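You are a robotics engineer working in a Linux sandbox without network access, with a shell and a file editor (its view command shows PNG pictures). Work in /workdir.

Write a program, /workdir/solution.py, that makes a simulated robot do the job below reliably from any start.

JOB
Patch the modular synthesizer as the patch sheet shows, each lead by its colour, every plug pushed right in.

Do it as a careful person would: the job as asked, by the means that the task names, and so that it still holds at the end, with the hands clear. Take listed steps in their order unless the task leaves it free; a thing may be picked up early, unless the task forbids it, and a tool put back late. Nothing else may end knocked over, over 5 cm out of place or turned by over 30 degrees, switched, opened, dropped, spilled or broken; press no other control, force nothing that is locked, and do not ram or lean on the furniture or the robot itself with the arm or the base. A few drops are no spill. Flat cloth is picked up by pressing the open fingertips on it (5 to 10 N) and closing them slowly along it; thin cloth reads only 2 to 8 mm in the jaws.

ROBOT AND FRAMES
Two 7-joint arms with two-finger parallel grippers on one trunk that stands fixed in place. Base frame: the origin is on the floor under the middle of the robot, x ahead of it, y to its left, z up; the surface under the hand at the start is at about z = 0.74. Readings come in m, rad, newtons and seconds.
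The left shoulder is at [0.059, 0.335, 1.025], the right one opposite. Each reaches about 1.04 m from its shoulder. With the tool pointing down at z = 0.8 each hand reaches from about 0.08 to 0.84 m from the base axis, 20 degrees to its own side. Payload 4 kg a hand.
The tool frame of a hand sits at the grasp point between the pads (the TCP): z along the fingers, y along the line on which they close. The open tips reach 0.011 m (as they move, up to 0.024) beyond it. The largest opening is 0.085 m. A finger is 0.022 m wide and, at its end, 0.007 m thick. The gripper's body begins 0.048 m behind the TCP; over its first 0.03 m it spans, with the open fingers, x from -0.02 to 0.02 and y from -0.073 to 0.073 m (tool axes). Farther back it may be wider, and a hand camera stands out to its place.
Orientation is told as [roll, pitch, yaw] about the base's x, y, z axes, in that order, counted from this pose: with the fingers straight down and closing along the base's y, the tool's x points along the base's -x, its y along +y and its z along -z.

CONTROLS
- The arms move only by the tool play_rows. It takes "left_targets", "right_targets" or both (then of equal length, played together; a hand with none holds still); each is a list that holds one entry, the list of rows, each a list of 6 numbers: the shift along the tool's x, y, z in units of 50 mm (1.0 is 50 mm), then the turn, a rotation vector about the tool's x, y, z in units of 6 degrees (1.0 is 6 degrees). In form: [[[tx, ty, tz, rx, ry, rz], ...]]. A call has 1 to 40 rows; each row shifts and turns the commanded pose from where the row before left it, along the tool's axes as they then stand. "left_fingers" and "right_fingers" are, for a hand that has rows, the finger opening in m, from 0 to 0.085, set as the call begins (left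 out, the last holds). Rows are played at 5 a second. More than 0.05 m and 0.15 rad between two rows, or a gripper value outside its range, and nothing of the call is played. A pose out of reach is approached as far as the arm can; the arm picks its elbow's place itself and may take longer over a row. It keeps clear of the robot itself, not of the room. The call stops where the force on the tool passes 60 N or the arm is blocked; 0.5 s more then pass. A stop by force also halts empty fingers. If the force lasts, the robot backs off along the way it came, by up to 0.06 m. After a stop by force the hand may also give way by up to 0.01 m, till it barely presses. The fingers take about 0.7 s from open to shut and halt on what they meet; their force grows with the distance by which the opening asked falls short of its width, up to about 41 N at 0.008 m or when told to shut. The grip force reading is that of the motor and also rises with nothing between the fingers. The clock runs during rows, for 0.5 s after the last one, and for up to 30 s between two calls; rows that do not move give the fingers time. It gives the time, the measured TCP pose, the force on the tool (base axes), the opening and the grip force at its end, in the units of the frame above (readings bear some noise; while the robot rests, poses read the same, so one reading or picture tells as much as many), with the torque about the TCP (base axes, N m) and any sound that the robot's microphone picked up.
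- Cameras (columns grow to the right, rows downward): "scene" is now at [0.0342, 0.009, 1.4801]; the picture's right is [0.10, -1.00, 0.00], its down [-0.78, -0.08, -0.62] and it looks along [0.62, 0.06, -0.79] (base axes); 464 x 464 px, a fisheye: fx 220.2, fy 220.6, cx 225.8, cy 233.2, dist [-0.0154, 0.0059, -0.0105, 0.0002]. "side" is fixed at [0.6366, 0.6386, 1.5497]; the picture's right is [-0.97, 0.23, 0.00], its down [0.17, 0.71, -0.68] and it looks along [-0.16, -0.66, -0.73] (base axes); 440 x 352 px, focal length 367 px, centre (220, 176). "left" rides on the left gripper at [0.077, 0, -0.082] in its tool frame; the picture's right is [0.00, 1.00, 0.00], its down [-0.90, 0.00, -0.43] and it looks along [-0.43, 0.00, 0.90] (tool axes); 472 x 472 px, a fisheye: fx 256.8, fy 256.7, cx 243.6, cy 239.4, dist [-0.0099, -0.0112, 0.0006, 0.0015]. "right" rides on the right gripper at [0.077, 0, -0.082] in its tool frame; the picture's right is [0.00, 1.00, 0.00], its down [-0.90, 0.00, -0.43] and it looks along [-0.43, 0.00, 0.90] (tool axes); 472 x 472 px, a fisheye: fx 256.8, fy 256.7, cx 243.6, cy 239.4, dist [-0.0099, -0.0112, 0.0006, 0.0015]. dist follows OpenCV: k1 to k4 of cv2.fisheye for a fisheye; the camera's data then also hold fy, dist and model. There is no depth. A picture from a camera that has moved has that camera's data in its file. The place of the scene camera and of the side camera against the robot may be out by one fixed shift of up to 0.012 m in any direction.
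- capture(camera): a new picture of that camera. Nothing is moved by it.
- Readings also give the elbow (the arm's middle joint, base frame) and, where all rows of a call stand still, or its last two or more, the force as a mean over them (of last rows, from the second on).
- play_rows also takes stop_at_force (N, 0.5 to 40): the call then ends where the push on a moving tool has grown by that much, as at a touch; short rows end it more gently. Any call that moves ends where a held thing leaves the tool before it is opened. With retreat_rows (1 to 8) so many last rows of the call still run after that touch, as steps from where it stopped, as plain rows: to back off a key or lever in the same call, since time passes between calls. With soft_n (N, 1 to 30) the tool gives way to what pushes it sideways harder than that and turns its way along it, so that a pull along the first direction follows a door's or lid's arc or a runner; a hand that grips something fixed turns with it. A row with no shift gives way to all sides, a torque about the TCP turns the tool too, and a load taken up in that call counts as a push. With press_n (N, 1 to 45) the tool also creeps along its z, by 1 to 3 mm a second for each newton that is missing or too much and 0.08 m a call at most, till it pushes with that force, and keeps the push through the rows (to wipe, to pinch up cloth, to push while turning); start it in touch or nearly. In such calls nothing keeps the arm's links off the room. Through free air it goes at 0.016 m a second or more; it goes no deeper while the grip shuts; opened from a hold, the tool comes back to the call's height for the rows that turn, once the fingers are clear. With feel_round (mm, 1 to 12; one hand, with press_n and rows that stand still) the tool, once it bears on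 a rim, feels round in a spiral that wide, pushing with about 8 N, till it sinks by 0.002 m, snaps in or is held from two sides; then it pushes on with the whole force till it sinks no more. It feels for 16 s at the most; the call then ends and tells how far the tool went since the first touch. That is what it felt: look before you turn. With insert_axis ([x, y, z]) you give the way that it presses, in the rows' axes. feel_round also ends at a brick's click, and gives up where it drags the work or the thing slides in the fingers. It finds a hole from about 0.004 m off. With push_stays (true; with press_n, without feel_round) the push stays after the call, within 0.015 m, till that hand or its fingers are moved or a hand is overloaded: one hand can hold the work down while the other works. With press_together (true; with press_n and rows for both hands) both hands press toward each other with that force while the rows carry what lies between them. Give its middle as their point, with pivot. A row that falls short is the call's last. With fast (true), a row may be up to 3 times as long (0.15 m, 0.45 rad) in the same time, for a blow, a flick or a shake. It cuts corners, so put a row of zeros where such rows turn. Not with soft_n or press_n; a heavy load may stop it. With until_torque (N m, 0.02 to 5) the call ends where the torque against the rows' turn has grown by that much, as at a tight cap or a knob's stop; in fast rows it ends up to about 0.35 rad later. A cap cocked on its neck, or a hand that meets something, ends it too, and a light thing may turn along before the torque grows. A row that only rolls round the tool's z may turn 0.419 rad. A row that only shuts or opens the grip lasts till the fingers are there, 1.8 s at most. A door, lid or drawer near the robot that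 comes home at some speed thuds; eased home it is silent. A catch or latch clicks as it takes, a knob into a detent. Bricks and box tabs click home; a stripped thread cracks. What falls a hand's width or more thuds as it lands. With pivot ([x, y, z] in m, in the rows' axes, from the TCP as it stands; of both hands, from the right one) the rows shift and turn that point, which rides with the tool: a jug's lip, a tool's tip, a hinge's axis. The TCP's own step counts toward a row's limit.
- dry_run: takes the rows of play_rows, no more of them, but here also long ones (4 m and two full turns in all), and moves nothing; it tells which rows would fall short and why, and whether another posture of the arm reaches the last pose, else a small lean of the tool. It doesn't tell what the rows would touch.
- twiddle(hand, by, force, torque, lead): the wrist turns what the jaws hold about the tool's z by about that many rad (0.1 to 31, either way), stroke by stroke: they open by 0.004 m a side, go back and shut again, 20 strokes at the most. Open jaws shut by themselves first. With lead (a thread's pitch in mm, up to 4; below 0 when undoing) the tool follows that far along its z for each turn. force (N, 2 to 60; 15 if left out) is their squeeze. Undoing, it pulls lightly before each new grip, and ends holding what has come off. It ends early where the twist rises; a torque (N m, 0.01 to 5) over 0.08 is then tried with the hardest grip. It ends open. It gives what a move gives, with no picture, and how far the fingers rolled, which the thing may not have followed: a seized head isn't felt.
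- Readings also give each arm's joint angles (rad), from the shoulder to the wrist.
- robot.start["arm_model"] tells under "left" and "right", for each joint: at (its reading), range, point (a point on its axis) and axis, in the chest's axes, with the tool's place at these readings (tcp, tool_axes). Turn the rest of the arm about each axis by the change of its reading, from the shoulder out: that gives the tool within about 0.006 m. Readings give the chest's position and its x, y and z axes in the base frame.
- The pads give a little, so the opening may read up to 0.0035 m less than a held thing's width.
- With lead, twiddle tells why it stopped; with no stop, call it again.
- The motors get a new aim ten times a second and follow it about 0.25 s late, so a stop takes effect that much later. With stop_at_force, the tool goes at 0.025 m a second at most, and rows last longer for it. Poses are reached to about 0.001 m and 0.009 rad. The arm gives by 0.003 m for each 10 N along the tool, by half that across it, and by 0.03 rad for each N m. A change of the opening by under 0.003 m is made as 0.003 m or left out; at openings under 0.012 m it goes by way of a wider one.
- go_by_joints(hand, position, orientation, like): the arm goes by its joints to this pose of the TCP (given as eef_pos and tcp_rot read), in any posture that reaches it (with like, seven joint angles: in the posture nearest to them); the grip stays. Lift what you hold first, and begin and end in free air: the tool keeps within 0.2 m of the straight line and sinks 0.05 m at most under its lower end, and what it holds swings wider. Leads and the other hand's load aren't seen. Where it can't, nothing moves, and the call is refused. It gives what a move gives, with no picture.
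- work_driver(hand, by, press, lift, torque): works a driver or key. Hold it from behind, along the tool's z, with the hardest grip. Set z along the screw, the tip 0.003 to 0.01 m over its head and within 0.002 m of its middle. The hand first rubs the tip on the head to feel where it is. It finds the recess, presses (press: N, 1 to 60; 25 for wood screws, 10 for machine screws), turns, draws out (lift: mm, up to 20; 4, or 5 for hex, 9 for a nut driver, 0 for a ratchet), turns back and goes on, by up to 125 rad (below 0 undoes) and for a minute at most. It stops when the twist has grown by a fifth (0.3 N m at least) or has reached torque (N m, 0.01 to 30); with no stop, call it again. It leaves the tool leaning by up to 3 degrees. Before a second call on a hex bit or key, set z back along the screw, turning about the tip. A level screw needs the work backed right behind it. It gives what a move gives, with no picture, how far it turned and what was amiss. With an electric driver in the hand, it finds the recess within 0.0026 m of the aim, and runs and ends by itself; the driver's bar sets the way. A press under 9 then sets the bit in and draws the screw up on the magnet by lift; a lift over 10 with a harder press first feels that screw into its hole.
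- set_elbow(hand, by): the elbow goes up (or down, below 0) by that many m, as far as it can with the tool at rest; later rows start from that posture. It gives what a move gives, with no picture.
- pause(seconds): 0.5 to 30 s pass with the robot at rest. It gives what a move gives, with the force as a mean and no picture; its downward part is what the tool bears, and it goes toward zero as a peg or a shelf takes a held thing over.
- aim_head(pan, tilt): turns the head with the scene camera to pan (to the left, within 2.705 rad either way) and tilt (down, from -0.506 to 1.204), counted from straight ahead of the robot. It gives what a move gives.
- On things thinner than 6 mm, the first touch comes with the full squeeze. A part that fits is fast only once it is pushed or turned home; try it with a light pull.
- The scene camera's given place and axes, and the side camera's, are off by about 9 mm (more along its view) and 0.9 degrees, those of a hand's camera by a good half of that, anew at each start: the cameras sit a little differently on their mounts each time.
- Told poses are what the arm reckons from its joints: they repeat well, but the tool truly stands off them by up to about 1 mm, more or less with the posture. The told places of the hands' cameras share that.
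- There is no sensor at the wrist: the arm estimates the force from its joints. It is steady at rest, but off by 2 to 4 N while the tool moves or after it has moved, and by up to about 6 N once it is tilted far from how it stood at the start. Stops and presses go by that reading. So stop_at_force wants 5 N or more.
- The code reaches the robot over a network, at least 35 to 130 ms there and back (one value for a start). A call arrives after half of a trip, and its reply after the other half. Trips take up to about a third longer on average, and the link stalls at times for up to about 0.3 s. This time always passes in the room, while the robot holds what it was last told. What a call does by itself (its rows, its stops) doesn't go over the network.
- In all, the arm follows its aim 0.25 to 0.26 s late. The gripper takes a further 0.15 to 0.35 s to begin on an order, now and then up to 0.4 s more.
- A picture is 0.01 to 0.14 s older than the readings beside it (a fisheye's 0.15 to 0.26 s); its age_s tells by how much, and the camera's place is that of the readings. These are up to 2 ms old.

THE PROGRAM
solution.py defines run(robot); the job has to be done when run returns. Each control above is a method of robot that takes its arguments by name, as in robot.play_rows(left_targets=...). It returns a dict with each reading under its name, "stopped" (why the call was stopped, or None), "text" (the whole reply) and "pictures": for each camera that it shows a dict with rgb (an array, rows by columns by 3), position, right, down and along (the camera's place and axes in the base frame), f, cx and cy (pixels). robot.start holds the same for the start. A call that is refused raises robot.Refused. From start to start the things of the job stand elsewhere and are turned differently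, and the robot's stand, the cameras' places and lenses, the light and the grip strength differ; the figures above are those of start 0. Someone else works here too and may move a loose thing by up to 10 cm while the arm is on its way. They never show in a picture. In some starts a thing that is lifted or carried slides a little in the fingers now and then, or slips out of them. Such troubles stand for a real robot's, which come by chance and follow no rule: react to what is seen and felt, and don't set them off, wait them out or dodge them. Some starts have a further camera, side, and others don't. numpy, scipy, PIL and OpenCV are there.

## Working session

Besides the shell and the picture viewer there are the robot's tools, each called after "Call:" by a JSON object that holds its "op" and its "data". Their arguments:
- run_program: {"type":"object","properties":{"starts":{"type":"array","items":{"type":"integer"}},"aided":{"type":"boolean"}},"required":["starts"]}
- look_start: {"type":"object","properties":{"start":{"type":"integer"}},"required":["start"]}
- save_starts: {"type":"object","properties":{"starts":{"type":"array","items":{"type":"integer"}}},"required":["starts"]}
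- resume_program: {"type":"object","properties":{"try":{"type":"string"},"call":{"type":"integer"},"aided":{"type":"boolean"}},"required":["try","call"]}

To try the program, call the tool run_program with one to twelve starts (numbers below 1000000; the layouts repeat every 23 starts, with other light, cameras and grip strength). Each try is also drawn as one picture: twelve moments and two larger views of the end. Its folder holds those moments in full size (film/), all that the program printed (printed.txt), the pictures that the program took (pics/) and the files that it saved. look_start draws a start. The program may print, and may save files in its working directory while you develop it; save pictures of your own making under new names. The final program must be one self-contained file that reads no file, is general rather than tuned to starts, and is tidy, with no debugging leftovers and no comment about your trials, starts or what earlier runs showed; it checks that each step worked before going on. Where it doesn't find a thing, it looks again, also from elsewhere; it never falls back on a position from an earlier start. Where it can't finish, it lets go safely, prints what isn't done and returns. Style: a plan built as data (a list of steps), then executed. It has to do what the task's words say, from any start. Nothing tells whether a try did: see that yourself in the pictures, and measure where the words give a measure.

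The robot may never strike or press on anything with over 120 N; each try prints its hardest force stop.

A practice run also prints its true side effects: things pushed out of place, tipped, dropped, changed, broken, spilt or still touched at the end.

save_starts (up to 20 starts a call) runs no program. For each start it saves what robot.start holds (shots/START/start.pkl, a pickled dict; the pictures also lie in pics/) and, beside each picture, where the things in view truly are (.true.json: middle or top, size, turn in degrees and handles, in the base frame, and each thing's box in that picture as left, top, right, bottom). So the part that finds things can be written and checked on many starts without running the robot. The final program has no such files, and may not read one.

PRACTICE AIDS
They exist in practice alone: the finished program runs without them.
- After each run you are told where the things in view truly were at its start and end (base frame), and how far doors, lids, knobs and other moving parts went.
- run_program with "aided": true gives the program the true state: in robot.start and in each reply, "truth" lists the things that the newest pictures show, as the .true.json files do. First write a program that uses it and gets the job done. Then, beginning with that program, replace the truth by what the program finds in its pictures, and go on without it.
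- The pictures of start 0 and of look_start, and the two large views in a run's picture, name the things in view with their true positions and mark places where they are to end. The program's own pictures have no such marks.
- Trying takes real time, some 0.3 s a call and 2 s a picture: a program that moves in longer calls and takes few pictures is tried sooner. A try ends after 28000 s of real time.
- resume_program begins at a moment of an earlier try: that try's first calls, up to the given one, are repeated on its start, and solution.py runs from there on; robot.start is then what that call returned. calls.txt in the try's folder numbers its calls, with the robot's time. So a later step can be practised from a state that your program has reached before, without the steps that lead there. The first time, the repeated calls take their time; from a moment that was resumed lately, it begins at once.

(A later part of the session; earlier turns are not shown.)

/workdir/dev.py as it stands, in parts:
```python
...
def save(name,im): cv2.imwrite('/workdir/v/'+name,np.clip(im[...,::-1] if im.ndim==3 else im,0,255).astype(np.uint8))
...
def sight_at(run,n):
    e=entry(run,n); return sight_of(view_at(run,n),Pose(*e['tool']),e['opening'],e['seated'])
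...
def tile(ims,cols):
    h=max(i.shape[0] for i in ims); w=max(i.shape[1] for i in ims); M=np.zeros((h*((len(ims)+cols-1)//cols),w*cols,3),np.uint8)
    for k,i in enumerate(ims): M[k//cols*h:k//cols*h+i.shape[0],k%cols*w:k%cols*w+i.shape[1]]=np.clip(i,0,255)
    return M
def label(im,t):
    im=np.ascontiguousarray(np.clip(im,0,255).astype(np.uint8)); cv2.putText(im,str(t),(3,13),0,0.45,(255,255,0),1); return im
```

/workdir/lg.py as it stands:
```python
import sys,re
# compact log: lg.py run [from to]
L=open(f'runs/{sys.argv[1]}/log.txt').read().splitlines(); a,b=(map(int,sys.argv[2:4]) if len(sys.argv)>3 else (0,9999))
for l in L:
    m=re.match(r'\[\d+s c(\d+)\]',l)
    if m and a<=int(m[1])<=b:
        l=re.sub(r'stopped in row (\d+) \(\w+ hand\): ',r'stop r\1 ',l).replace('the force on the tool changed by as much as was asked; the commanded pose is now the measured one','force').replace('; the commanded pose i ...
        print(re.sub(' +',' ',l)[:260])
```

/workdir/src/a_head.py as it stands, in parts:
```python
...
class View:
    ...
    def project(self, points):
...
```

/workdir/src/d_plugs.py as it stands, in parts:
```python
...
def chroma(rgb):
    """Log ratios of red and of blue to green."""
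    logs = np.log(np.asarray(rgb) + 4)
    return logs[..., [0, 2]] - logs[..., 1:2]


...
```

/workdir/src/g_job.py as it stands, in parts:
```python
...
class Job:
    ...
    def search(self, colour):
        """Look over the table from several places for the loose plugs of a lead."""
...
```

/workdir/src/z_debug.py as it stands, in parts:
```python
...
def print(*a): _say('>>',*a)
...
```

View /workdir/runs/024_start0/film.png

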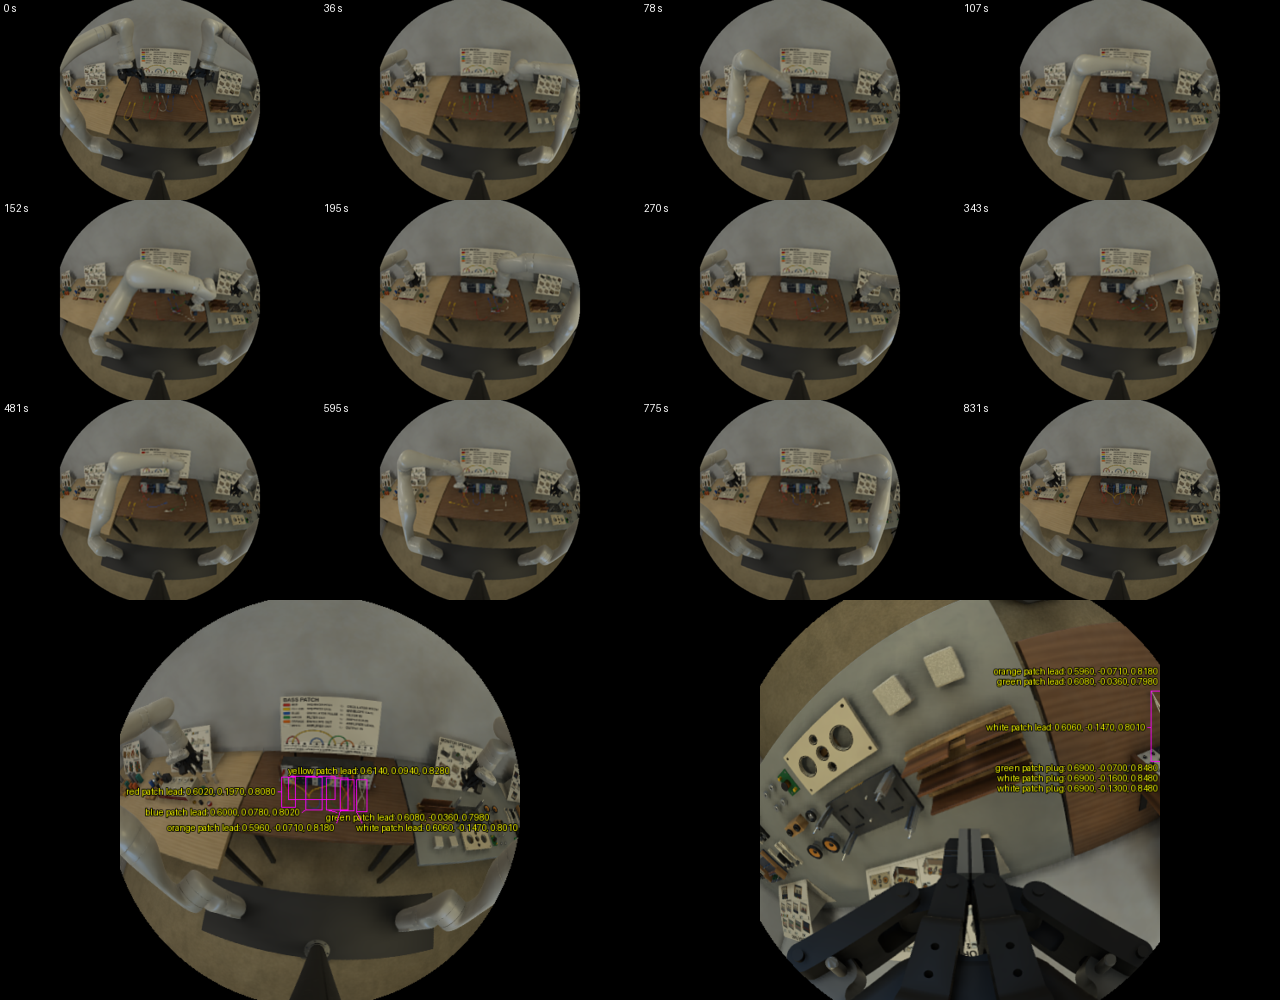

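```bash
cd /workdir && for k in 0 1 2 3 4 5; do echo "== $k"; grep -E '>>|plan|way ' runs/024_start$k/log.txt | cut -c1-150; done
```

```text
== 0
[62s c27] plan b:green b:white f:white b:red f:red b:blue f:blue f:green b:yellow f:yellow b:orange f:orange i:None []
[85s c39] way green jack 10 y -0.09 lift [-0.1  -0.23] cost 5.1
[133s c63] way white jack 12 y -0.15 lift [-0.14 -0.29] cost 2.2
[187s c96] >> the white lead is not where it was expected
[200s c109] >> the white lead is not where it was expected
[215s c122] >> the white lead is not where it was expected
[229s c135] >> the white lead is not where it was expected
[243s c148] >> the white lead is not where it was expected
[258s c161] >> the white lead is not where it was expected
[272s c174] >> the white lead is not where it was expected
[283s c185] >> lay anew white
[298s c191] way white jack 13 y -0.18 lift [-0.14 -0.29] cost 2.2
[351s c217] way red jack 2 y 0.15 lift [-0.1   0.04] cost 2.0
[446s c267] way blue jack 4 y 0.09 lift [-0.1  -0.02] cost 3.0
[589s c349] way yellow jack 1 y 0.18 direct [-0.151   0.3185] cost 0.4
[668s c395] way orange jack 11 y -0.12 direct [ 0.0059 -0.33  ] cost 0.2
[723s c431] plan f:white i:None []
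[729s c437] >> the white lead is not where it was expected
[742s c446] >> lay anew white
[754s c452] way white jack 12 y -0.15 lift [-0.1  -0.26] cost 3.0
[831s c493] >> all leads are patched
== 1
[62s c27] plan b:red b:blue f:blue b:white f:white b:green f:green f:red b:yellow f:yellow b:orange f:orange i:None []
[85s c39] way red jack 0 y 0.21 lift [-0.1   0.29] cost 5.1
[136s c65] way blue jack 6 y 0.03 direct [-0.0888 -0.18  ] cost 0.2
[199s c109] way white jack 12 y -0.15 direct [-0.0918 -0.0444] cost 0.3
[268s c155] way green jack 7 y 0.0 direct [-0.0863  0.1935] cost 0.8
[329s c192] >> the fingers closed to 1.8 mm, not on the green plug
[419s c247] way yellow jack 1 y 0.18 direct [-0.0865  0.3221] cost 0.4
[495s c291] way orange jack 11 y -0.12 direct [-0.0303 -0.33  ] cost 0.9
[555s c329] >> all leads are patched
== 2
[64s c27] plan b:red b:blue f:blue b:white f:white b:green f:green b:yellow f:yellow f:red b:orange f:orange i:None []
[88s c39] way red jack 0 y 0.21 lift [-0.1   0.32] cost 7.3
[139s c65] way blue jack 6 y 0.03 direct [-0.1243 -0.1744] cost 0.0
[221s c122] way white jack 13 y -0.18 direct [-0.0847 -0.0467] cost 0.0
[286s c166] way green jack 7 y 0.0 lift [-0.1  -0.08] cost 3.3
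[382s c215] way yellow jack 8 y -0.03 direct [-0.1748  0.18  ] cost 1.9
[491s c279] way orange jack 11 y -0.12 lift [-0.1  -0.26] cost 7.8
[535s c304] >> the orange lead is not where it was expected
[566s c321] >> the orange lead is not where it was expected
[600s c338] >> the orange lead is not where it was expected
[633s c355] >> the orange lead is not where it was expected
[666s c372] >> the orange lead is not where it was expected
[699s c389] >> the orange lead is not where it was expected
[733s c406] >> lay anew orange
[754s c412] way orange jack 11 y -0.12 lift [-0.1  -0.23] cost 12.3
[810s c440] >> lay anew orange
[826s c446] way orange jack 11 y -0.12 lift [-0.1  -0.26] cost 12.8
[867s c466] plan f:orange i:None []
[940s c506] >> all leads are patched
== 3
[63s c27] plan b:red b:blue f:blue b:white f:white b:green f:green b:yellow f:yellow f:red b:orange f:orange i:None []
[86s c39] way red jack 0 y 0.21 lift [-0.14  0.32] cost 6.7
[136s c63] way blue jack 6 y 0.03 direct [-0.1231 -0.18  ] cost 0.2
[201s c106] way white jack 12 y -0.15 direct [-0.0625 -0.0317] cost 1.2
[263s c149] way green jack 7 y 0.0 lift [-0.1  -0.08] cost 4.9
[356s c199] way yellow jack 1 y 0.18 direct [-0.0703  0.2908] cost 0.1
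[462s c263] way orange jack 11 y -0.12 direct [ 0.0068 -0.33  ] cost 0.8
[520s c301] >> all leads are patched
== 4
[44s c16] plan b:green b:red f:red b:blue f:blue b:white f:white f:green b:yellow f:yellow b:orange f:orange i:None []
[70s c28] way green jack 10 y -0.09 lift [-0.1  -0.23] cost 6.2
[122s c54] way red jack 0 y 0.21 direct [-0.0887  0.0295] cost 0.0
[187s c96] way blue jack 4 y 0.09 direct [-0.1287 -0.1097] cost 0.0
[266s c145] way white jack 13 y -0.18 direct [-0.2557  0.03  ] cost 2.1
[291s c166] >> lay anew white
[305s c172] way white jack 12 y -0.15 lift [-0.1  -0.04] cost 3.0
[366s c207] >> lay anew white
[380s c213] way white jack 13 y -0.18 lift [-0.1  -0.07] cost 3.0
[443s c245] >> the fingers closed to 0.0 mm, not on the white plug
[566s c318] way yellow jack 1 y 0.18 lift [-0.1   0.29] cost 10.2
[615s c344] >> lay anew yellow
[630s c350] way yellow jack 1 y 0.18 lift [-0.14  0.32] cost 9.6
[696s c383] >> lay anew yellow
[712s c389] way yellow jack 1 y 0.18 lift [-0.1   0.26] cost 10.7
[812s c441] way orange jack 11 y -0.12 direct [-0.0724 -0.3269] cost 0.8
[854s c464] >> the right hand did not get where it was sent: stopped in row 6 (right hand): the held thing left the tool; the commanded pose is now th
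[902s c495] >> all leads are patched
== 5
[62s c27] plan b:red b:blue f:blue b:white f:white b:green f:green f:red b:yellow f:yellow b:orange f:orange i:None []
[86s c39] way red jack 0 y 0.21 lift [-0.1   0.32] cost 5.3
[138s c64] way blue jack 6 y 0.03 direct [-0.139 -0.18 ] cost 0.0
[201s c107] way white jack 12 y -0.15 direct [-0.0822 -0.0351] cost 0.0
[261s c148] way green jack 7 y 0.0 direct [-0.1276  0.1944] cost 1.5
[297s c167] >> the fingers met something beside the green plug
[322s c184] >> the fingers met something beside the green plug
[364s c215] >> the red lead is not where it was expected
[372s c224] >> lay anew red
[385s c230] way red jack 2 y 0.15 lift [-0.1   0.23] cost 3.3
[421s c250] >> the red lead is not where it was expected
[447s c265] >> the fingers closed to 0.0 mm, not on the red plug
[521s c313] way yellow jack 1 y 0.18 direct [-0.0803  0.3221] cost 0.4
[591s c356] way orange jack 11 y -0.12 direct [-0.1025 -0.3194] cost 0.8
[650s c393] >> all leads are patched
```

```bash
cd /workdir && python lg.py 024_start0 63 125 | cut -c1-230; echo; python lg.py 024_start2 279 340 | cut -c1-230
```

```text
[133s c63] way white jack 12 y -0.15 lift [-0.14 -0.29] cost 2.2
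[154s c69] share white 1.0 TRUE (-210.8,-111.2,7.0) y162 t3 | (-48.6,-151.0,139.0) y0 t0
[162s c74] play press {'heard': 'snap'} (-15.0,-149.8,107.9) y0.4 p0.1 [-17 6 2] TRUE (-14.6,-149.9,108.0) y0 t0
[171s c83] find white [79, 81, 83] (-144.4,-435.1,18.0) y6.7 p-19.4 ov 0.77 TRUE (-215.3,-108.9,6.0) y86 t0 | (-14.6,-149.9,108.0) y0 t0
[176s c89] find white [85, 87, 89] (-137.8,-445.0,6.1) y11.3 p-28.7 ov 0.73 TRUE (-215.3,-108.9,6.0) y86 t0 | (-14.6,-149.9,108.0) y0 t0
[176s c89] settled (-137.8,-445.0,12.9) y11.3 p-26.7 crowded
[187s c96] find white [92, 94, 96] TRUE (-214.8,-108.4,6.0) y86 t0 | (-14.1,-149.8,108.0) y0 t0
[187s c96] >> the white lead is not where it was expected
[190s c99] find white [99] (-215.0,-106.1,6.0) y-95.5 p-0.0 ov 0.71 TRUE (-214.8,-108.4,6.0) y86 t0 | (-14.1,-149.8,108.0) y0 t0
[192s c101] find white [101] (-215.2,-110.0,6.0) y-94.9 p0.0 ov 0.78 | (-136.4,-441.3,6.0) y-166.9 p0.0 ov 0.77 TRUE (-214.8,-108.4,6.0) y86 t0 | (-14.1,-149.8,108.0) y0 t0
[194s c103] find white [103] (-132.2,-447.6,6.0) y15.6 p-0.0 ov 0.82 | (-162.6,-446.8,6.0) y169.0 p0.0 ov 0.78 | (-104.3,-446.4,6.0) y15.9 p-0.0 ov 0.77 TRUE (-214.8,-108.4,6.0) y86 t0 | (-14.1,-149.8,108.0) y0 t0
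[200s c109] find white [105, 107, 109] TRUE (-214.8,-108.4,6.0) y86 t0 | (-14.1,-149.8,108.0) y0 t0
[200s c109] >> the white lead is not where it was expected
[204s c112] find white [112] (-124.8,-445.1,6.0) y-167.9 p0.0 ov 0.68 | (-138.7,-446.2,6.0) y166.1 p0.0 ov 0.66 TRUE (-214.8,-108.4,6.0) y86 t0 | (-14.1,-149.8,108.0) y0 t0
[207s c114] find white [114] (-215.0,-110.2,6.0) y-94.2 p0.0 ov 0.77 | (-135.4,-440.8,6.0) y-165.7 p0.0 ov 0.76 TRUE (-214.8,-108.4,6.0) y86 t0 | (-14.1,-149.8,108.0) y0 t0
[209s c116] find white [116] (-137.5,-446.0,6.0) y-7.7 p-0.0 ov 0.82 | (-104.6,-446.2,6.0) y16.6 p-0.0 ov 0.78 | (-166.4,-446.7,6.0) y168.9 p0.0 ov 0.78 TRUE (-214.8,-108.4,6.0) y86 t0 | (-14.1,-149.8,108.0) y0 t0
[215s c122] find white [118, 120, 122] TRUE (-214.8,-108.4,6.0) y86 t0 | (-14.1,-149.8,108.0) y0 t0
[215s c122] >> the white lead is not where it was expected
[218s c125] find white [125] (-215.2,-106.0,6.0) y86.1 p0.0 ov 0.72 | (-127.0,-445.4,6.0) y-168.0 p0.0 ov 0.70 TRUE (-214.8,-108.4,6.0) y86 t0 | (-14.1,-149.8,108.0) y0 t0

[491s c279] way orange jack 11 y -0.12 lift [-0.1 -0.26] cost 7.8
[511s c285] share orange 1.0 TRUE 
[518s c289] play press {'heard': 'snap'} (-14.1,-120.3,108.6) y0.2 p0.4 [-15 4 4] TRUE 
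[527s c298] find orange [294, 296, 298] (-144.6,-164.2,6.6) y-85.9 p4.2 ov 0.60 TRUE 
[535s c304] find orange [300, 302, 304] TRUE 
[535s c304] >> the orange lead is not where it was expected
[546s c307] find orange [307] (-144.3,-164.3,6.0) y-87.5 p-0.0 ov 0.62 TRUE 
[549s c309] find orange [309] (-143.2,14.6,6.0) y109.6 p-0.0 ov 0.65 | (-144.6,-163.3,6.0) y-86.5 p-0.0 ov 0.64 TRUE 
[554s c311] find orange [311] (-143.5,-159.6,6.0) y-86.7 p-0.0 ov 0.75 TRUE 
[557s c313] find orange [313] (-144.8,-163.6,6.0) y-92.2 p0.0 ov 0.65 TRUE 
[560s c315] find orange [315] (-145.4,-163.9,6.0) y-92.1 p-0.0 ov 0.71 TRUE 
[566s c321] find orange [317, 319, 321] TRUE 
[566s c321] >> the orange lead is not where it was expected
[579s c324] find orange [324] (-144.6,-164.6,6.0) y-87.0 p-0.0 ov 0.64 TRUE 
[582s c326] find orange [326] (-142.7,15.0,6.0) y109.1 p-0.0 ov 0.64 | (-144.2,-162.8,6.0) y-85.7 p0.0 ov 0.64 TRUE 
[587s c328] find orange [328] (-143.8,-157.5,6.0) y-87.0 p-0.0 ov 0.74 TRUE 
[591s c330] find orange [330] TRUE 
[594s c332] find orange [332] (-145.5,-164.4,6.0) y-90.2 p-0.0 ov 0.75 TRUE 
[600s c338] find orange [334, 336, 338] TRUE 
[600s c338] >> the orange lead is not where it was expected
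```

```bash
cd /workdir && cat sv.py t11.py && grep capture runs/024_start0/calls.txt | awk '{print $1}' | tr '\n' ' ' | cut -c1-400
```

```text
exec(open('dev.py').read())
ims=[]
for a in sys.argv[1:]:
    r,ns=a.split(':')
    for n in ns.split(','):
        n=max(k for k in picmap(r) if k<=int(n))
        im=pic(r,n).astype(np.float32)[:400]; im=255*(im/255)**0.8
        ims.append(label(im,f'{r} {n}'))
save('s.png',tile(ims,3))
exec(open('dev.py').read())
def crops(run,n,colour=None,half=45,scale=3):
    e=max((e for e in runlog(run) if e['kind']=='find' and max(e['ns'])<=n and len(e['ns'])==3),key=lambda e:max(e['ns']))
    sights=[sight_at(run,k) for k in e['ns']]
    pl=find_plugs(sights,e['colour'],*e['args']); out=[]
    c=min(pl,key=lambda p:np.linalg.norm(p.pose.p-e['args'][0])).pose if pl else plug_pose(e['args'][0],0)
    for s,k in zip(sights,e['ns']):
        u,v=s.view.project(c.p); M=np.float32([[scale,0,-scale*(u-half)],[0,scale,-scale*(v-half)]])
        im=cv2.warpAffine(s.view.rgb,M,(2*half*scale,2*half*scale),flags=cv2.INTER_CUBIC)
        out.append(label(im*1.5,f"{run[4:]} {k} r{Rotation.from_matrix(c.R).as_euler('xyz',True)[0]:.0f} z{1000*c.p[2]:.1f}"))
    return out
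if __name__=='__main__':
    ims=[]
    for a in sys.argv[1:]:
        r,n=a.split(':'); ims+=crops(r,int(n),half=35)
    save('c.png',tile(ims,6))
4 6 8 10 12 15 17 19 21 23 25 27 29 31 33 45 53 55 57 69 79 81 83 85 87 89 92 94 96 99 101 103 105 107 109 112 114 116 118 120 122 125 127 129 131 133 135 138 140 142 144 146 148 151 153 155 157 159 161 164 166 168 170 172 174 177 179 181 183 185 197 207 209 211 223 234 236 238 246 257 259 261 273 281 283 285 293 303 305 307 309 311 313 321 339 341 343 351 362 364 366 374 385 387 389 397 405 407 4
```

```bash
cd /workdir && python sv.py 024_start0:69,103,101 024_start2:296,311,319
```

```text
(no output)
```

View /workdir/v/s.png

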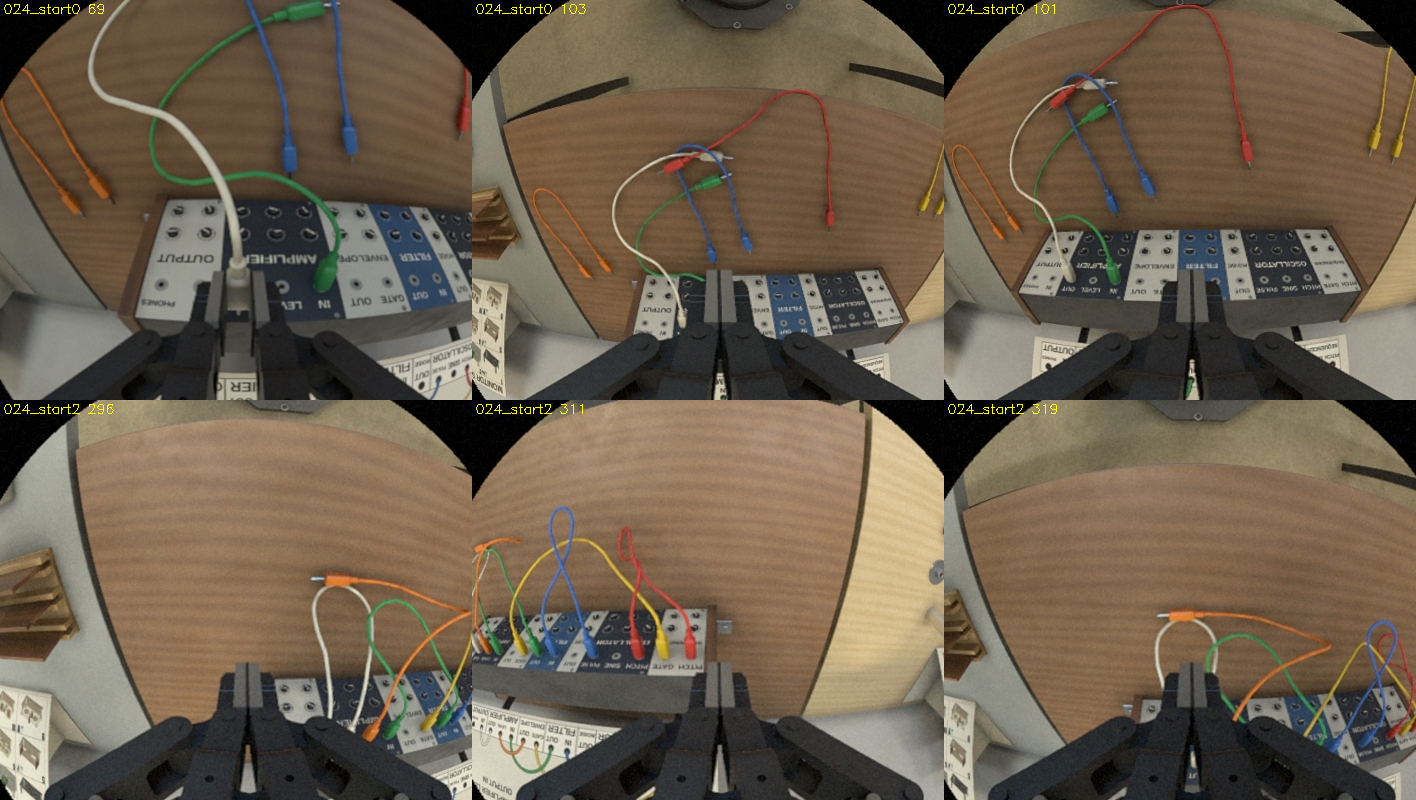

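```bash
cd /workdir && cat > t14.py <<'E'
exec(open('dev.py').read())
ims=[]
for a in sys.argv[1:]:
    r,n,c=a.split(':'); s=sight_at(r,int(n))
    print(r,n,'table',s.table)
    m=s.maps[c]
    ims.append(label(s.view.rgb[:400],n)); ims.append(np.dstack([m*255,m*255,s.clear*90+m*160])[:400])
save('s.png',tile(ims,4))
E
python t14.py 024_start2:296:orange 024_start2:319:orange 024_start0:103:white 024_start0:101:white
cat > land.py <<'E'
import re,sys,glob
for d in sorted(sum([glob.glob(f'runs/{a}_*') for a in sys.argv[1:]],[])):
    L=open(d+'/log.txt').read().splitlines()
    for i,l in enumerate(L):
        m=re.search(r'c(\d+)\] way (\w+) jack (\d+) y (\S+) (\w+) \[\s*(\S+)\s+(\S+)\s*\]',l)
        if not m: continue
        prev=next((p for p in L[i::-1] if 'settled' in p),'')
        nx=next((k for k in L[i:] if f'find {m[2]}' in k),'')
        f=re.search(r'\] \((\S+?),(\S+?),(\S+?)\) yaw (\S+)',nx); t=re.findall(r'\((\S+?),(\S+?),(\S+?)\) yaw (\S+) tilt',nx)
        t=[x for x in t if float(x[2])<100 or float(x[0])<-40]
        print(d[5:],m[1],m[2],m[3],m[5],f'{1000*float(m[6]):.0f},{1000*float(m[7]):.0f}','->',f.groups() if f else None,'T',t)
E
python land.py 024 | tr -d "'" | grep lift
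```

```text
024_start2 296 table [ 0.2776 -0.3448]
024_start2 319 table [ 0.2877 -0.3584]
024_start0 103 table [ 0.3124 -0.3989]
024_start0 101 table [ 0.3047 -0.3848]
024_start0 39 green 10 lift -100,-230 -> (-192.2, -93.3, 5.7, 123.6) T [(-193.9, -94.5, 8.0, 122)]
024_start0 63 white 12 lift -140,-290 -> (-144.4, -435.1, 18.0, 6.7) T [(-215.3, -108.9, 6.0, 86)]
024_start0 191 white 13 lift -140,-290 -> None T [(-211.3, -39.3, 6.0, 98)]
024_start0 217 red 2 lift -100,40 -> (-128.0, 9.4, 7.1, -65.2) T [(-128.6, 9.1, 7.0, -64)]
024_start0 267 blue 4 lift -100,-20 -> (-126.3, -29.9, 8.9, -61.4) T [(-126.6, -30.0, 8.0, -61)]
024_start0 452 white 12 lift -100,-260 -> (-104.9, -250.7, 5.8, -83.7) T [(-103.8, -250.5, 6.0, -109)]
024_start1 39 red 0 lift -100,290 -> (-77.4, 283.4, 6.1, 96.9) T [(-77.5, 282.6, 6.0, 99)]
024_start2 39 red 0 lift -100,320 -> (-108.5, 314.8, 5.8, 104.8) T [(-109.7, 315.7, 6.0, 107)]
024_start2 166 green 7 lift -100,-80 -> (-75.0, -101.3, 6.4, -68.3) T [(-75.6, -100.6, 6.0, -69)]
024_start2 279 orange 11 lift -100,-260 -> (-144.6, -164.2, 6.6, -85.9) T []
024_start2 412 orange 11 lift -100,-230 -> (-166.2, -157.5, 7.2, 6.5) T []
024_start2 446 orange 11 lift -100,-260 -> (-144.9, -167.7, 4.9, -85.6) T []
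024_start3 39 red 0 lift -140,320 -> (-154.2, 338.5, 6.1, 80.1) T [(-154.7, 338.5, 6.0, 80)]
024_start3 149 green 7 lift -100,-80 -> (-101.8, -86.4, 8.6, -53.3) T [(-101.7, -86.0, 8.0, -52)]
024_start4 28 green 10 lift -100,-230 -> (-123.3, -264.6, 5.7, -38.6) T [(-124.2, -266.3, 6.0, 18)]
024_start4 172 white 12 lift -100,-40 -> (-202.9, -54.4, 12.8, -148.3) T [(-207.6, -55.0, 12.0, -19)]
024_start4 213 white 13 lift -100,-70 -> (-191.8, -113.3, 10.6, -123.0) T [(-195.8, -113.8, 9.0, -32)]
024_start4 318 yellow 1 lift -100,290 -> (-141.5, 110.7, 6.0, -75.2) T [(-142.1, 111.6, 8.0, -73)]
024_start4 350 yellow 1 lift -140,320 -> (-74.8, 217.3, 53.3, 67.4) T [(-180.0, 123.6, 8.0, -97)]
024_start4 389 yellow 1 lift -100,260 -> (-144.9, 113.9, 7.5, -77.7) T [(-144.9, 113.0, 8.0, -75)]
024_start5 39 red 0 lift -100,320 -> None T [(-202.8, -29.8, 11.0, -172)]
024_start5 230 red 2 lift -100,230 -> None T [(-133.9, -89.7, 11.0, 76)]
```

View /workdir/v/s.png

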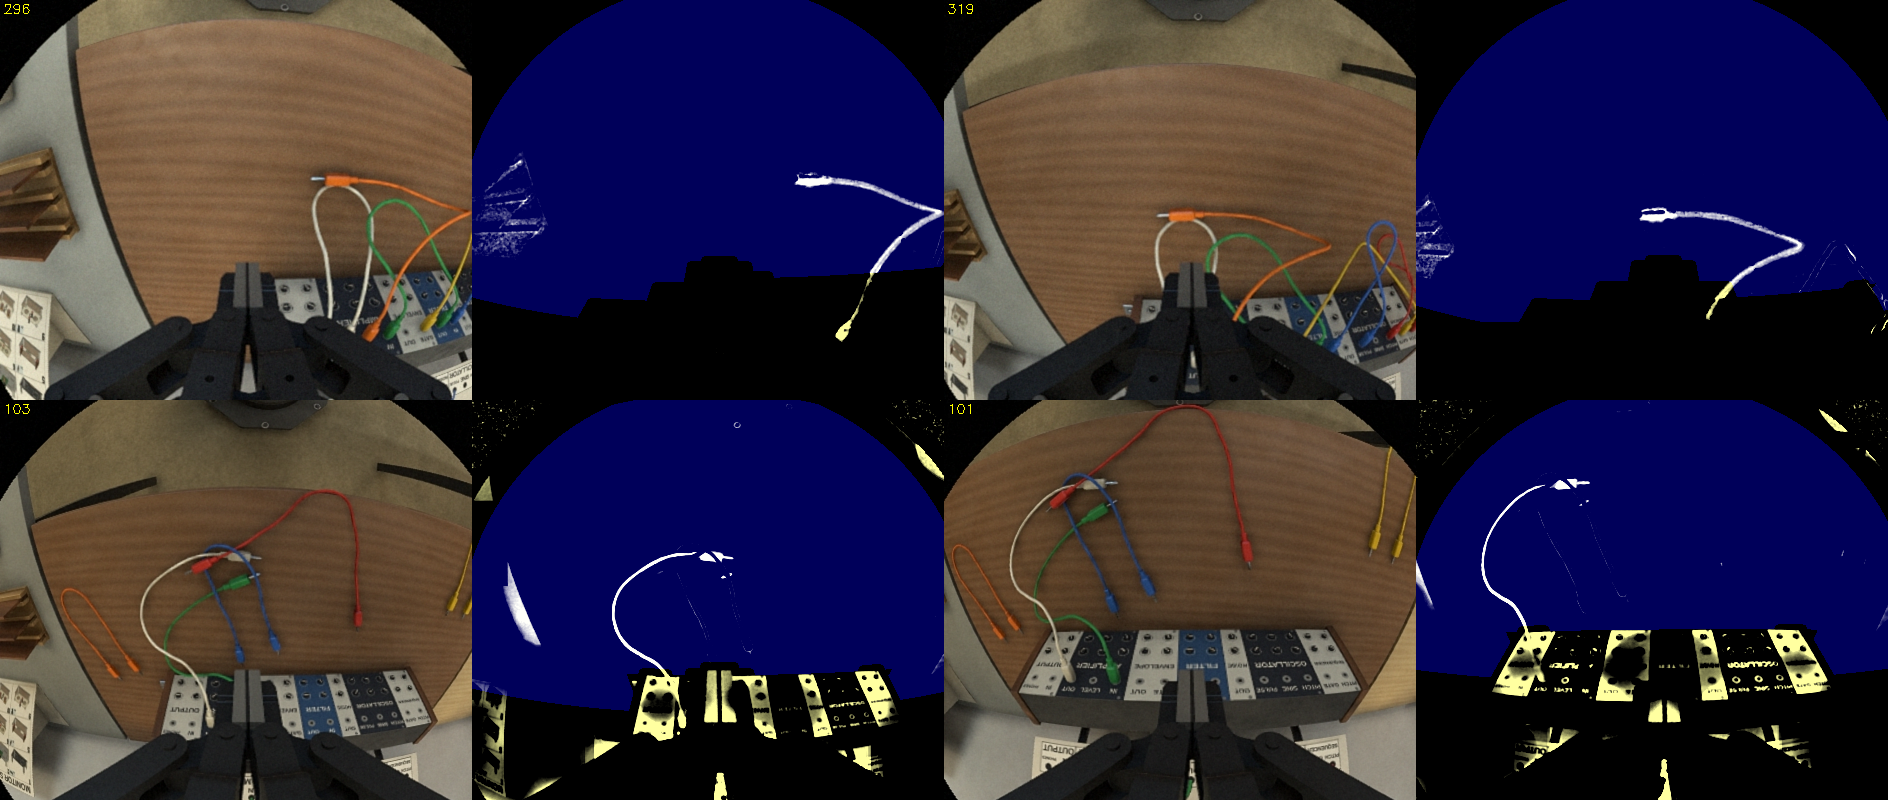

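```bash
cd /workdir && cat > t15.py <<'E'
exec(open('dev.py').read())
s=sight_at('024_start2',319)
u,v=s.view.project([-0.1446,-0.1642,0.006]).astype(int)
print(u,v)
for dv in range(-7,8): print(dv, s.view.rgb[v+dv,u].astype(int), chroma(s.view.rgb[v+dv,u]).round(2), s.maps['orange'][v+dv,u].round(2))
E
python t15.py
```

```text
239 214
-7 [95 58 35] [ 0.47 -0.46] 0.1
-6 [105  57  25] [ 0.58 -0.74] 0.79
-5 [115  57  21] [ 0.67 -0.89] 1.0
-4 [123  59  24] [ 0.7  -0.81] 0.9
-3 [152  79  46] [ 0.63 -0.51] 0.0
-2 [186 105  68] [ 0.56 -0.41] 0.0
-1 [207 114  66] [ 0.58 -0.52] 0.0
0 [215 116  55] [ 0.6  -0.71] 0.81
1 [218 111  42] [ 0.66 -0.92] 1.0
2 [215 103  31] [ 0.72 -1.12] 1.0
3 [218 110  34] [ 0.67 -1.1 ] 1.0
4 [220 116  37] [ 0.62 -1.07] 1.0
5 [210 111  39] [ 0.62 -0.98] 1.0
6 [182 100  44] [ 0.58 -0.77] 0.91
7 [141  86  45] [ 0.48 -0.61] 0.48
```

```bash
cd /workdir && python lg.py 024_start5 27 66 | cut -c1-250; echo ...; python lg.py 024_start5 148 272 | cut -c1-250; python sv.py 024_start5:27,45,56,215,236,250
```

```text
[62s c27] find red [27] (-93.2,67.3,6.0) y8.4 p-0.0 ov 0.88 | (-85.7,13.7,6.0) y7.7 p-0.0 ov 0.88 TRUE (-93.6,67.4,6.0) y8 t0 | (-85.7,14.4,6.0) y8 t0
[62s c27] find yellow [27] (-78.6,286.0,6.0) y16.4 p-0.0 ov 0.85 | (-93.2,337.9,6.0) y16.4 p-0.0 ov 0.84 TRUE (-92.4,339.1,6.0) y15 t0 | (-78.4,287.1,6.0) y15 t0
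[62s c27] find blue [27] (-135.5,-134.5,6.0) y-15.2 p0.0 ov 0.80 | (-148.9,-186.8,6.0) y-15.9 p0.0 ov 0.79 TRUE (-136.8,-133.6,6.0) y-14 t0 | (-149.8,-185.6,6.0) y-14 t0
[62s c27] find green [27] (-137.3,140.3,6.0) y1.3 p0.0 ov 0.82 | (-137.5,194.2,6.0) y2.0 p0.0 ov 0.82 TRUE (-137.6,194.8,6.0) y-0 t0 | (-137.6,140.8,6.0) y-0 t0
[62s c27] find orange [27] (-112.2,-319.9,6.0) y5.7 p-0.0 ov 0.84 | (-121.2,-267.0,6.0) y7.0 p0.0 ov 0.83 TRUE 
[62s c27] find white [27] (-91.0,-35.8,6.0) y-6.3 p-0.0 ov 0.82 | (-97.4,-89.9,6.0) y-7.5 p-0.0 ov 0.81 | (-134.4,-440.2,6.0) y-169.5 p0.0 ov 0.58 TRUE (-91.7,-35.0,6.0) y-7 t0 | (-97.8,-89.0,6.0) y-7 t0
[62s c27] plan b:red b:blue f:blue b:white f:white b:green f:green f:red b:yellow f:yellow b:orange f:orange i:None []
[74s c33] find red [29, 31, 33] (-85.7,14.1,7.1) y8.0 p-4.0 ov 0.86 | (-93.1,67.6,7.0) y8.0 p-4.8 ov 0.85 TRUE (-93.6,67.4,6.0) y8 t0 | (-85.7,14.4,6.0) y8 t0
[74s c33] settled (-85.7,14.1,6.0) y8.0 p-0.0 
[74s c33] settled (-93.1,67.6,6.0) y8.0 p-0.0 
[74s c33] pick left red lean 22.0 cost 0.0 q [-0. 0.6 -0.6 1.7 -2.5 -0.8 -0.9]
[84s c38] gripped 0.0122 tool err [ 0.2 -0.2 0.7]
[86s c39] way red jack 0 y 0.21 lift [-0.1 0.32] cost 5.3
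[108s c45] share red 1.0 TRUE (-131.5,344.9,7.0) y50 t0 | (-50.6,209.7,140.0) y-0 t0
[116s c49] play press {'heard': 'snap'} (-14.5,210.2,108.4) y-0.1 p-0.3 [-16 0 4] TRUE (-14.6,209.7,108.0) y-0 t0
[125s c58] find blue [54, 56, 58] (-135.3,-133.4,5.7) y-14.5 p-3.1 ov 0.84 | (-149.0,-186.0,6.2) y-14.8 p-3.9 ov 0.82 TRUE (-136.8,-133.6,6.0) y-14 t0 | (-149.8,-185.6,6.0) y-14 t0
[125s c58] settled (-135.3,-133.4,6.0) y-14.5 p0.0 
[125s c58] settled (-149.0,-186.0,6.0) y-14.8 p0.0 
[125s c58] pick left blue lean 22.0 cost 0.0 q [ 0.6 0.9 -0.6 1.1 -2.4 -1.2 -1.2]
[136s c63] gripped 0.0122 tool err [-0. -0.9 0.1]
[138s c64] way blue jack 6 y 0.03 direct [-0.139 -0.18 ] cost 0.0
[140s c66] share blue 1.0 TRUE (-51.7,29.7,140.0) y-0 t0 | (-144.9,-179.8,8.0) y-78 t0
...
[261s c148] way green jack 7 y 0.0 direct [-0.1276 0.1944] cost 1.5
[264s c150] share green 1.0 TRUE (-129.8,186.4,8.0) y72 t0 | (-50.7,-0.3,140.0) y-0 t0
[270s c153] play press {'heard': 'snap'} (-14.8,-0.1,108.3) y0.3 p0.1 [-17 1 3] TRUE (-14.7,-0.3,108.0) y-0 t0
[289s c163] find green [159, 161, 163] (-125.3,184.4,7.3) y76.7 p-0.0 ov 0.86 TRUE (-126.7,184.3,8.0) y76 t0 | (-14.7,-0.3,108.0) y-0 t0
[289s c163] settled (-125.3,184.4,6.0) y76.7 p-0.0 
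[289s c163] pick left green lean 22.0 cost 1.0 q [-0.2 0.5 -0.6 1.9 -2.6 -0.7 -0.8]
[297s c167] play row 4 (left hand): F (-125.6,180.4,17.1) y77.0 p-0.0 [-1 0 1] TRUE (-14.7,-0.3,108.0) y-0 t0
[297s c167] >> the fingers met something beside the green plug
[302s c170] find green [170] (-119.2,182.1,6.0) y78.5 p-0.0 ov 0.67 | (-16.2,-1.2,6.0) y1.6 p-0.0 ov 0.63 TRUE (-119.6,182.3,8.0) y78 t0 | (-14.7,-0.3,108.0) y-0 t0
[305s c172] find green [172] (-12.8,108.7,6.0) y29.4 p-0.0 ov 0.58 TRUE (-119.6,182.3,8.0) y78 t0 | (-14.7,-0.3,108.0) y-0 t0
[309s c174] find green [174] (-118.8,182.2,6.0) y77.6 p-0.0 ov 0.82 TRUE (-119.6,182.3,8.0) y78 t0 | (-14.7,-0.3,108.0) y-0 t0
[314s c180] find green [176, 178, 180] (-119.6,182.4,9.4) y77.6 p-0.5 ov 0.83 TRUE (-119.6,182.3,8.0) y78 t0 | (-14.7,-0.3,108.0) y-0 t0
[314s c180] settled (-119.6,182.4,6.0) y77.6 p-0.0 
[314s c180] pick left green lean 22.0 cost 3.0 q [-0.1 0.5 -0.6 1.8 -2.6 -0.7 -0.8]
[322s c184] play row 5 (left hand): F (-118.6,178.5,13.6) y57.2 p-0.0 [-3 2 2] TRUE (-14.7,-0.3,108.0) y-0 t0
[322s c184] >> the fingers met something beside the green plug
[326s c187] find green [187] (-113.1,180.1,6.0) y77.4 p0.0 ov 0.85 | (-16.3,-2.1,6.0) y1.4 p-0.0 ov 0.61 TRUE (-114.6,179.3,8.0) y77 t0 | (-14.7,-0.3,108.0) y-0 t0
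[332s c193] find green [189, 191, 193] (-113.6,179.1,7.5) y76.7 p0.3 ov 0.84 TRUE (-114.6,179.3,8.0) y77 t0 | (-14.7,-0.3,108.0) y-0 t0
[332s c193] settled (-113.6,179.1,6.0) y76.7 p-0.0 
[332s c193] pick left green lean 22.0 cost 3.8 q [-0.3 0.5 -0.6 1.9 -2.7 -0.7 -0.5]
[341s c198] gripped 0.0122 tool err [-0.1 -1. 0.7]
[347s c201] share green 1.0 TRUE (-44.8,-90.3,141.0) y1 t0 | (-14.7,-0.3,108.0) y-0 t0
[354s c206] play press {'heard': 'snap'} (-18.8,-90.0,108.0) y-0.2 p-0.0 [-17 2 4] TRUE (-14.8,-90.3,108.0) y-0 t0 | (-14.7,-0.3,108.0) y-0 t0
[364s c215] find red [211, 213, 215] TRUE (-202.8,-29.8,11.0) y-172 t22 | (-14.6,209.6,108.0) y1 t0
[364s c215] >> the red lead is not where it was expected
[367s c218] find red [218] (-201.9,-35.5,6.0) y170.6 p-0.0 ov 0.86 | (-3.1,169.0,6.0) y39.0 p-0.0 ov 0.59 TRUE (-202.8,-29.8,11.0) y-172 t22 | (-14.6,209.6,108.0) y1 t0
[372s c224] find red [220, 222, 224] (-201.8,-29.8,12.3) y-167.6 p25.9 ov 0.87 TRUE (-202.8,-29.8,11.0) y-172 t22 | (-14.6,209.6,108.0) y1 t0
[372s c224] settled (-201.8,-29.8,14.7) y-167.6 p27.9 
[372s c224] >> lay anew red
[372s c224] pick left red lean 22.0 cost 0.0 q [ 0.4 0.6 -0.6 1.6 -2.5 -0.9 -1.3]
[383s c229] gripped 0.0122 tool err [-0.4 -0.2 -0.1]
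[385s c230] play {'heard': 'pop'} (-49.4,209.5,108.2) y0.2 p0.2 [ 2 -1 -2] TRUE (-49.6,209.7,108.0) y1 t0
[385s c230] way red jack 2 y 0.15 lift [-0.1 0.23] cost 3.3
[405s c236] share red 1.0 TRUE (-138.5,-89.7,11.0) y-85 t18 | (-49.6,150.7,140.0) y-0 t0
[413s c241] play press {'heard': 'snap'} (-14.5,149.9,107.9) y0.1 p-0.1 [-17 -1 2] TRUE (-14.6,149.7,108.0) y-0 t0
[421s c250] find red [246, 248, 250] TRUE (-133.9,-89.7,11.0) y76 t15 | (-14.6,149.7,108.0) y-0 t0
[421s c250] >> the red lead is not where it was expected
[426s c253] find red [253] (-131.8,-90.4,6.0) y-92.7 p0.0 ov 0.85 TRUE (-133.9,-89.7,11.0) y76 t15 | (-14.6,149.7,108.0) y-0 t0
[432s c259] find red [255, 257, 259] (-132.7,-84.3,11.4) y-89.6 p15.1 ov 0.86 TRUE (-133.9,-89.7,11.0) y76 t15 | (-14.6,149.7,108.0) y-0 t0
[432s c259] settled (-132.7,-84.3,9.9) y-89.6 p17.1 
[432s c259] pick left red lean 22.0 cost 4.7 q [ 0.5 0.8 -0.6 1.3 -2.4 -1.1 -1.2]
[447s c265] >> the fingers closed to 0.0 mm, not on the red plug
[452s c268] find red [268] (-131.2,-88.9,6.0) y-82.4 p0.0 ov 0.85 | (-2.4,83.6,6.0) y24.3 p-0.0 ov 0.58 TRUE (-131.0,-90.7,10.0) y96 t12 | (-14.6,149.7,108.0) y-0 t0
```

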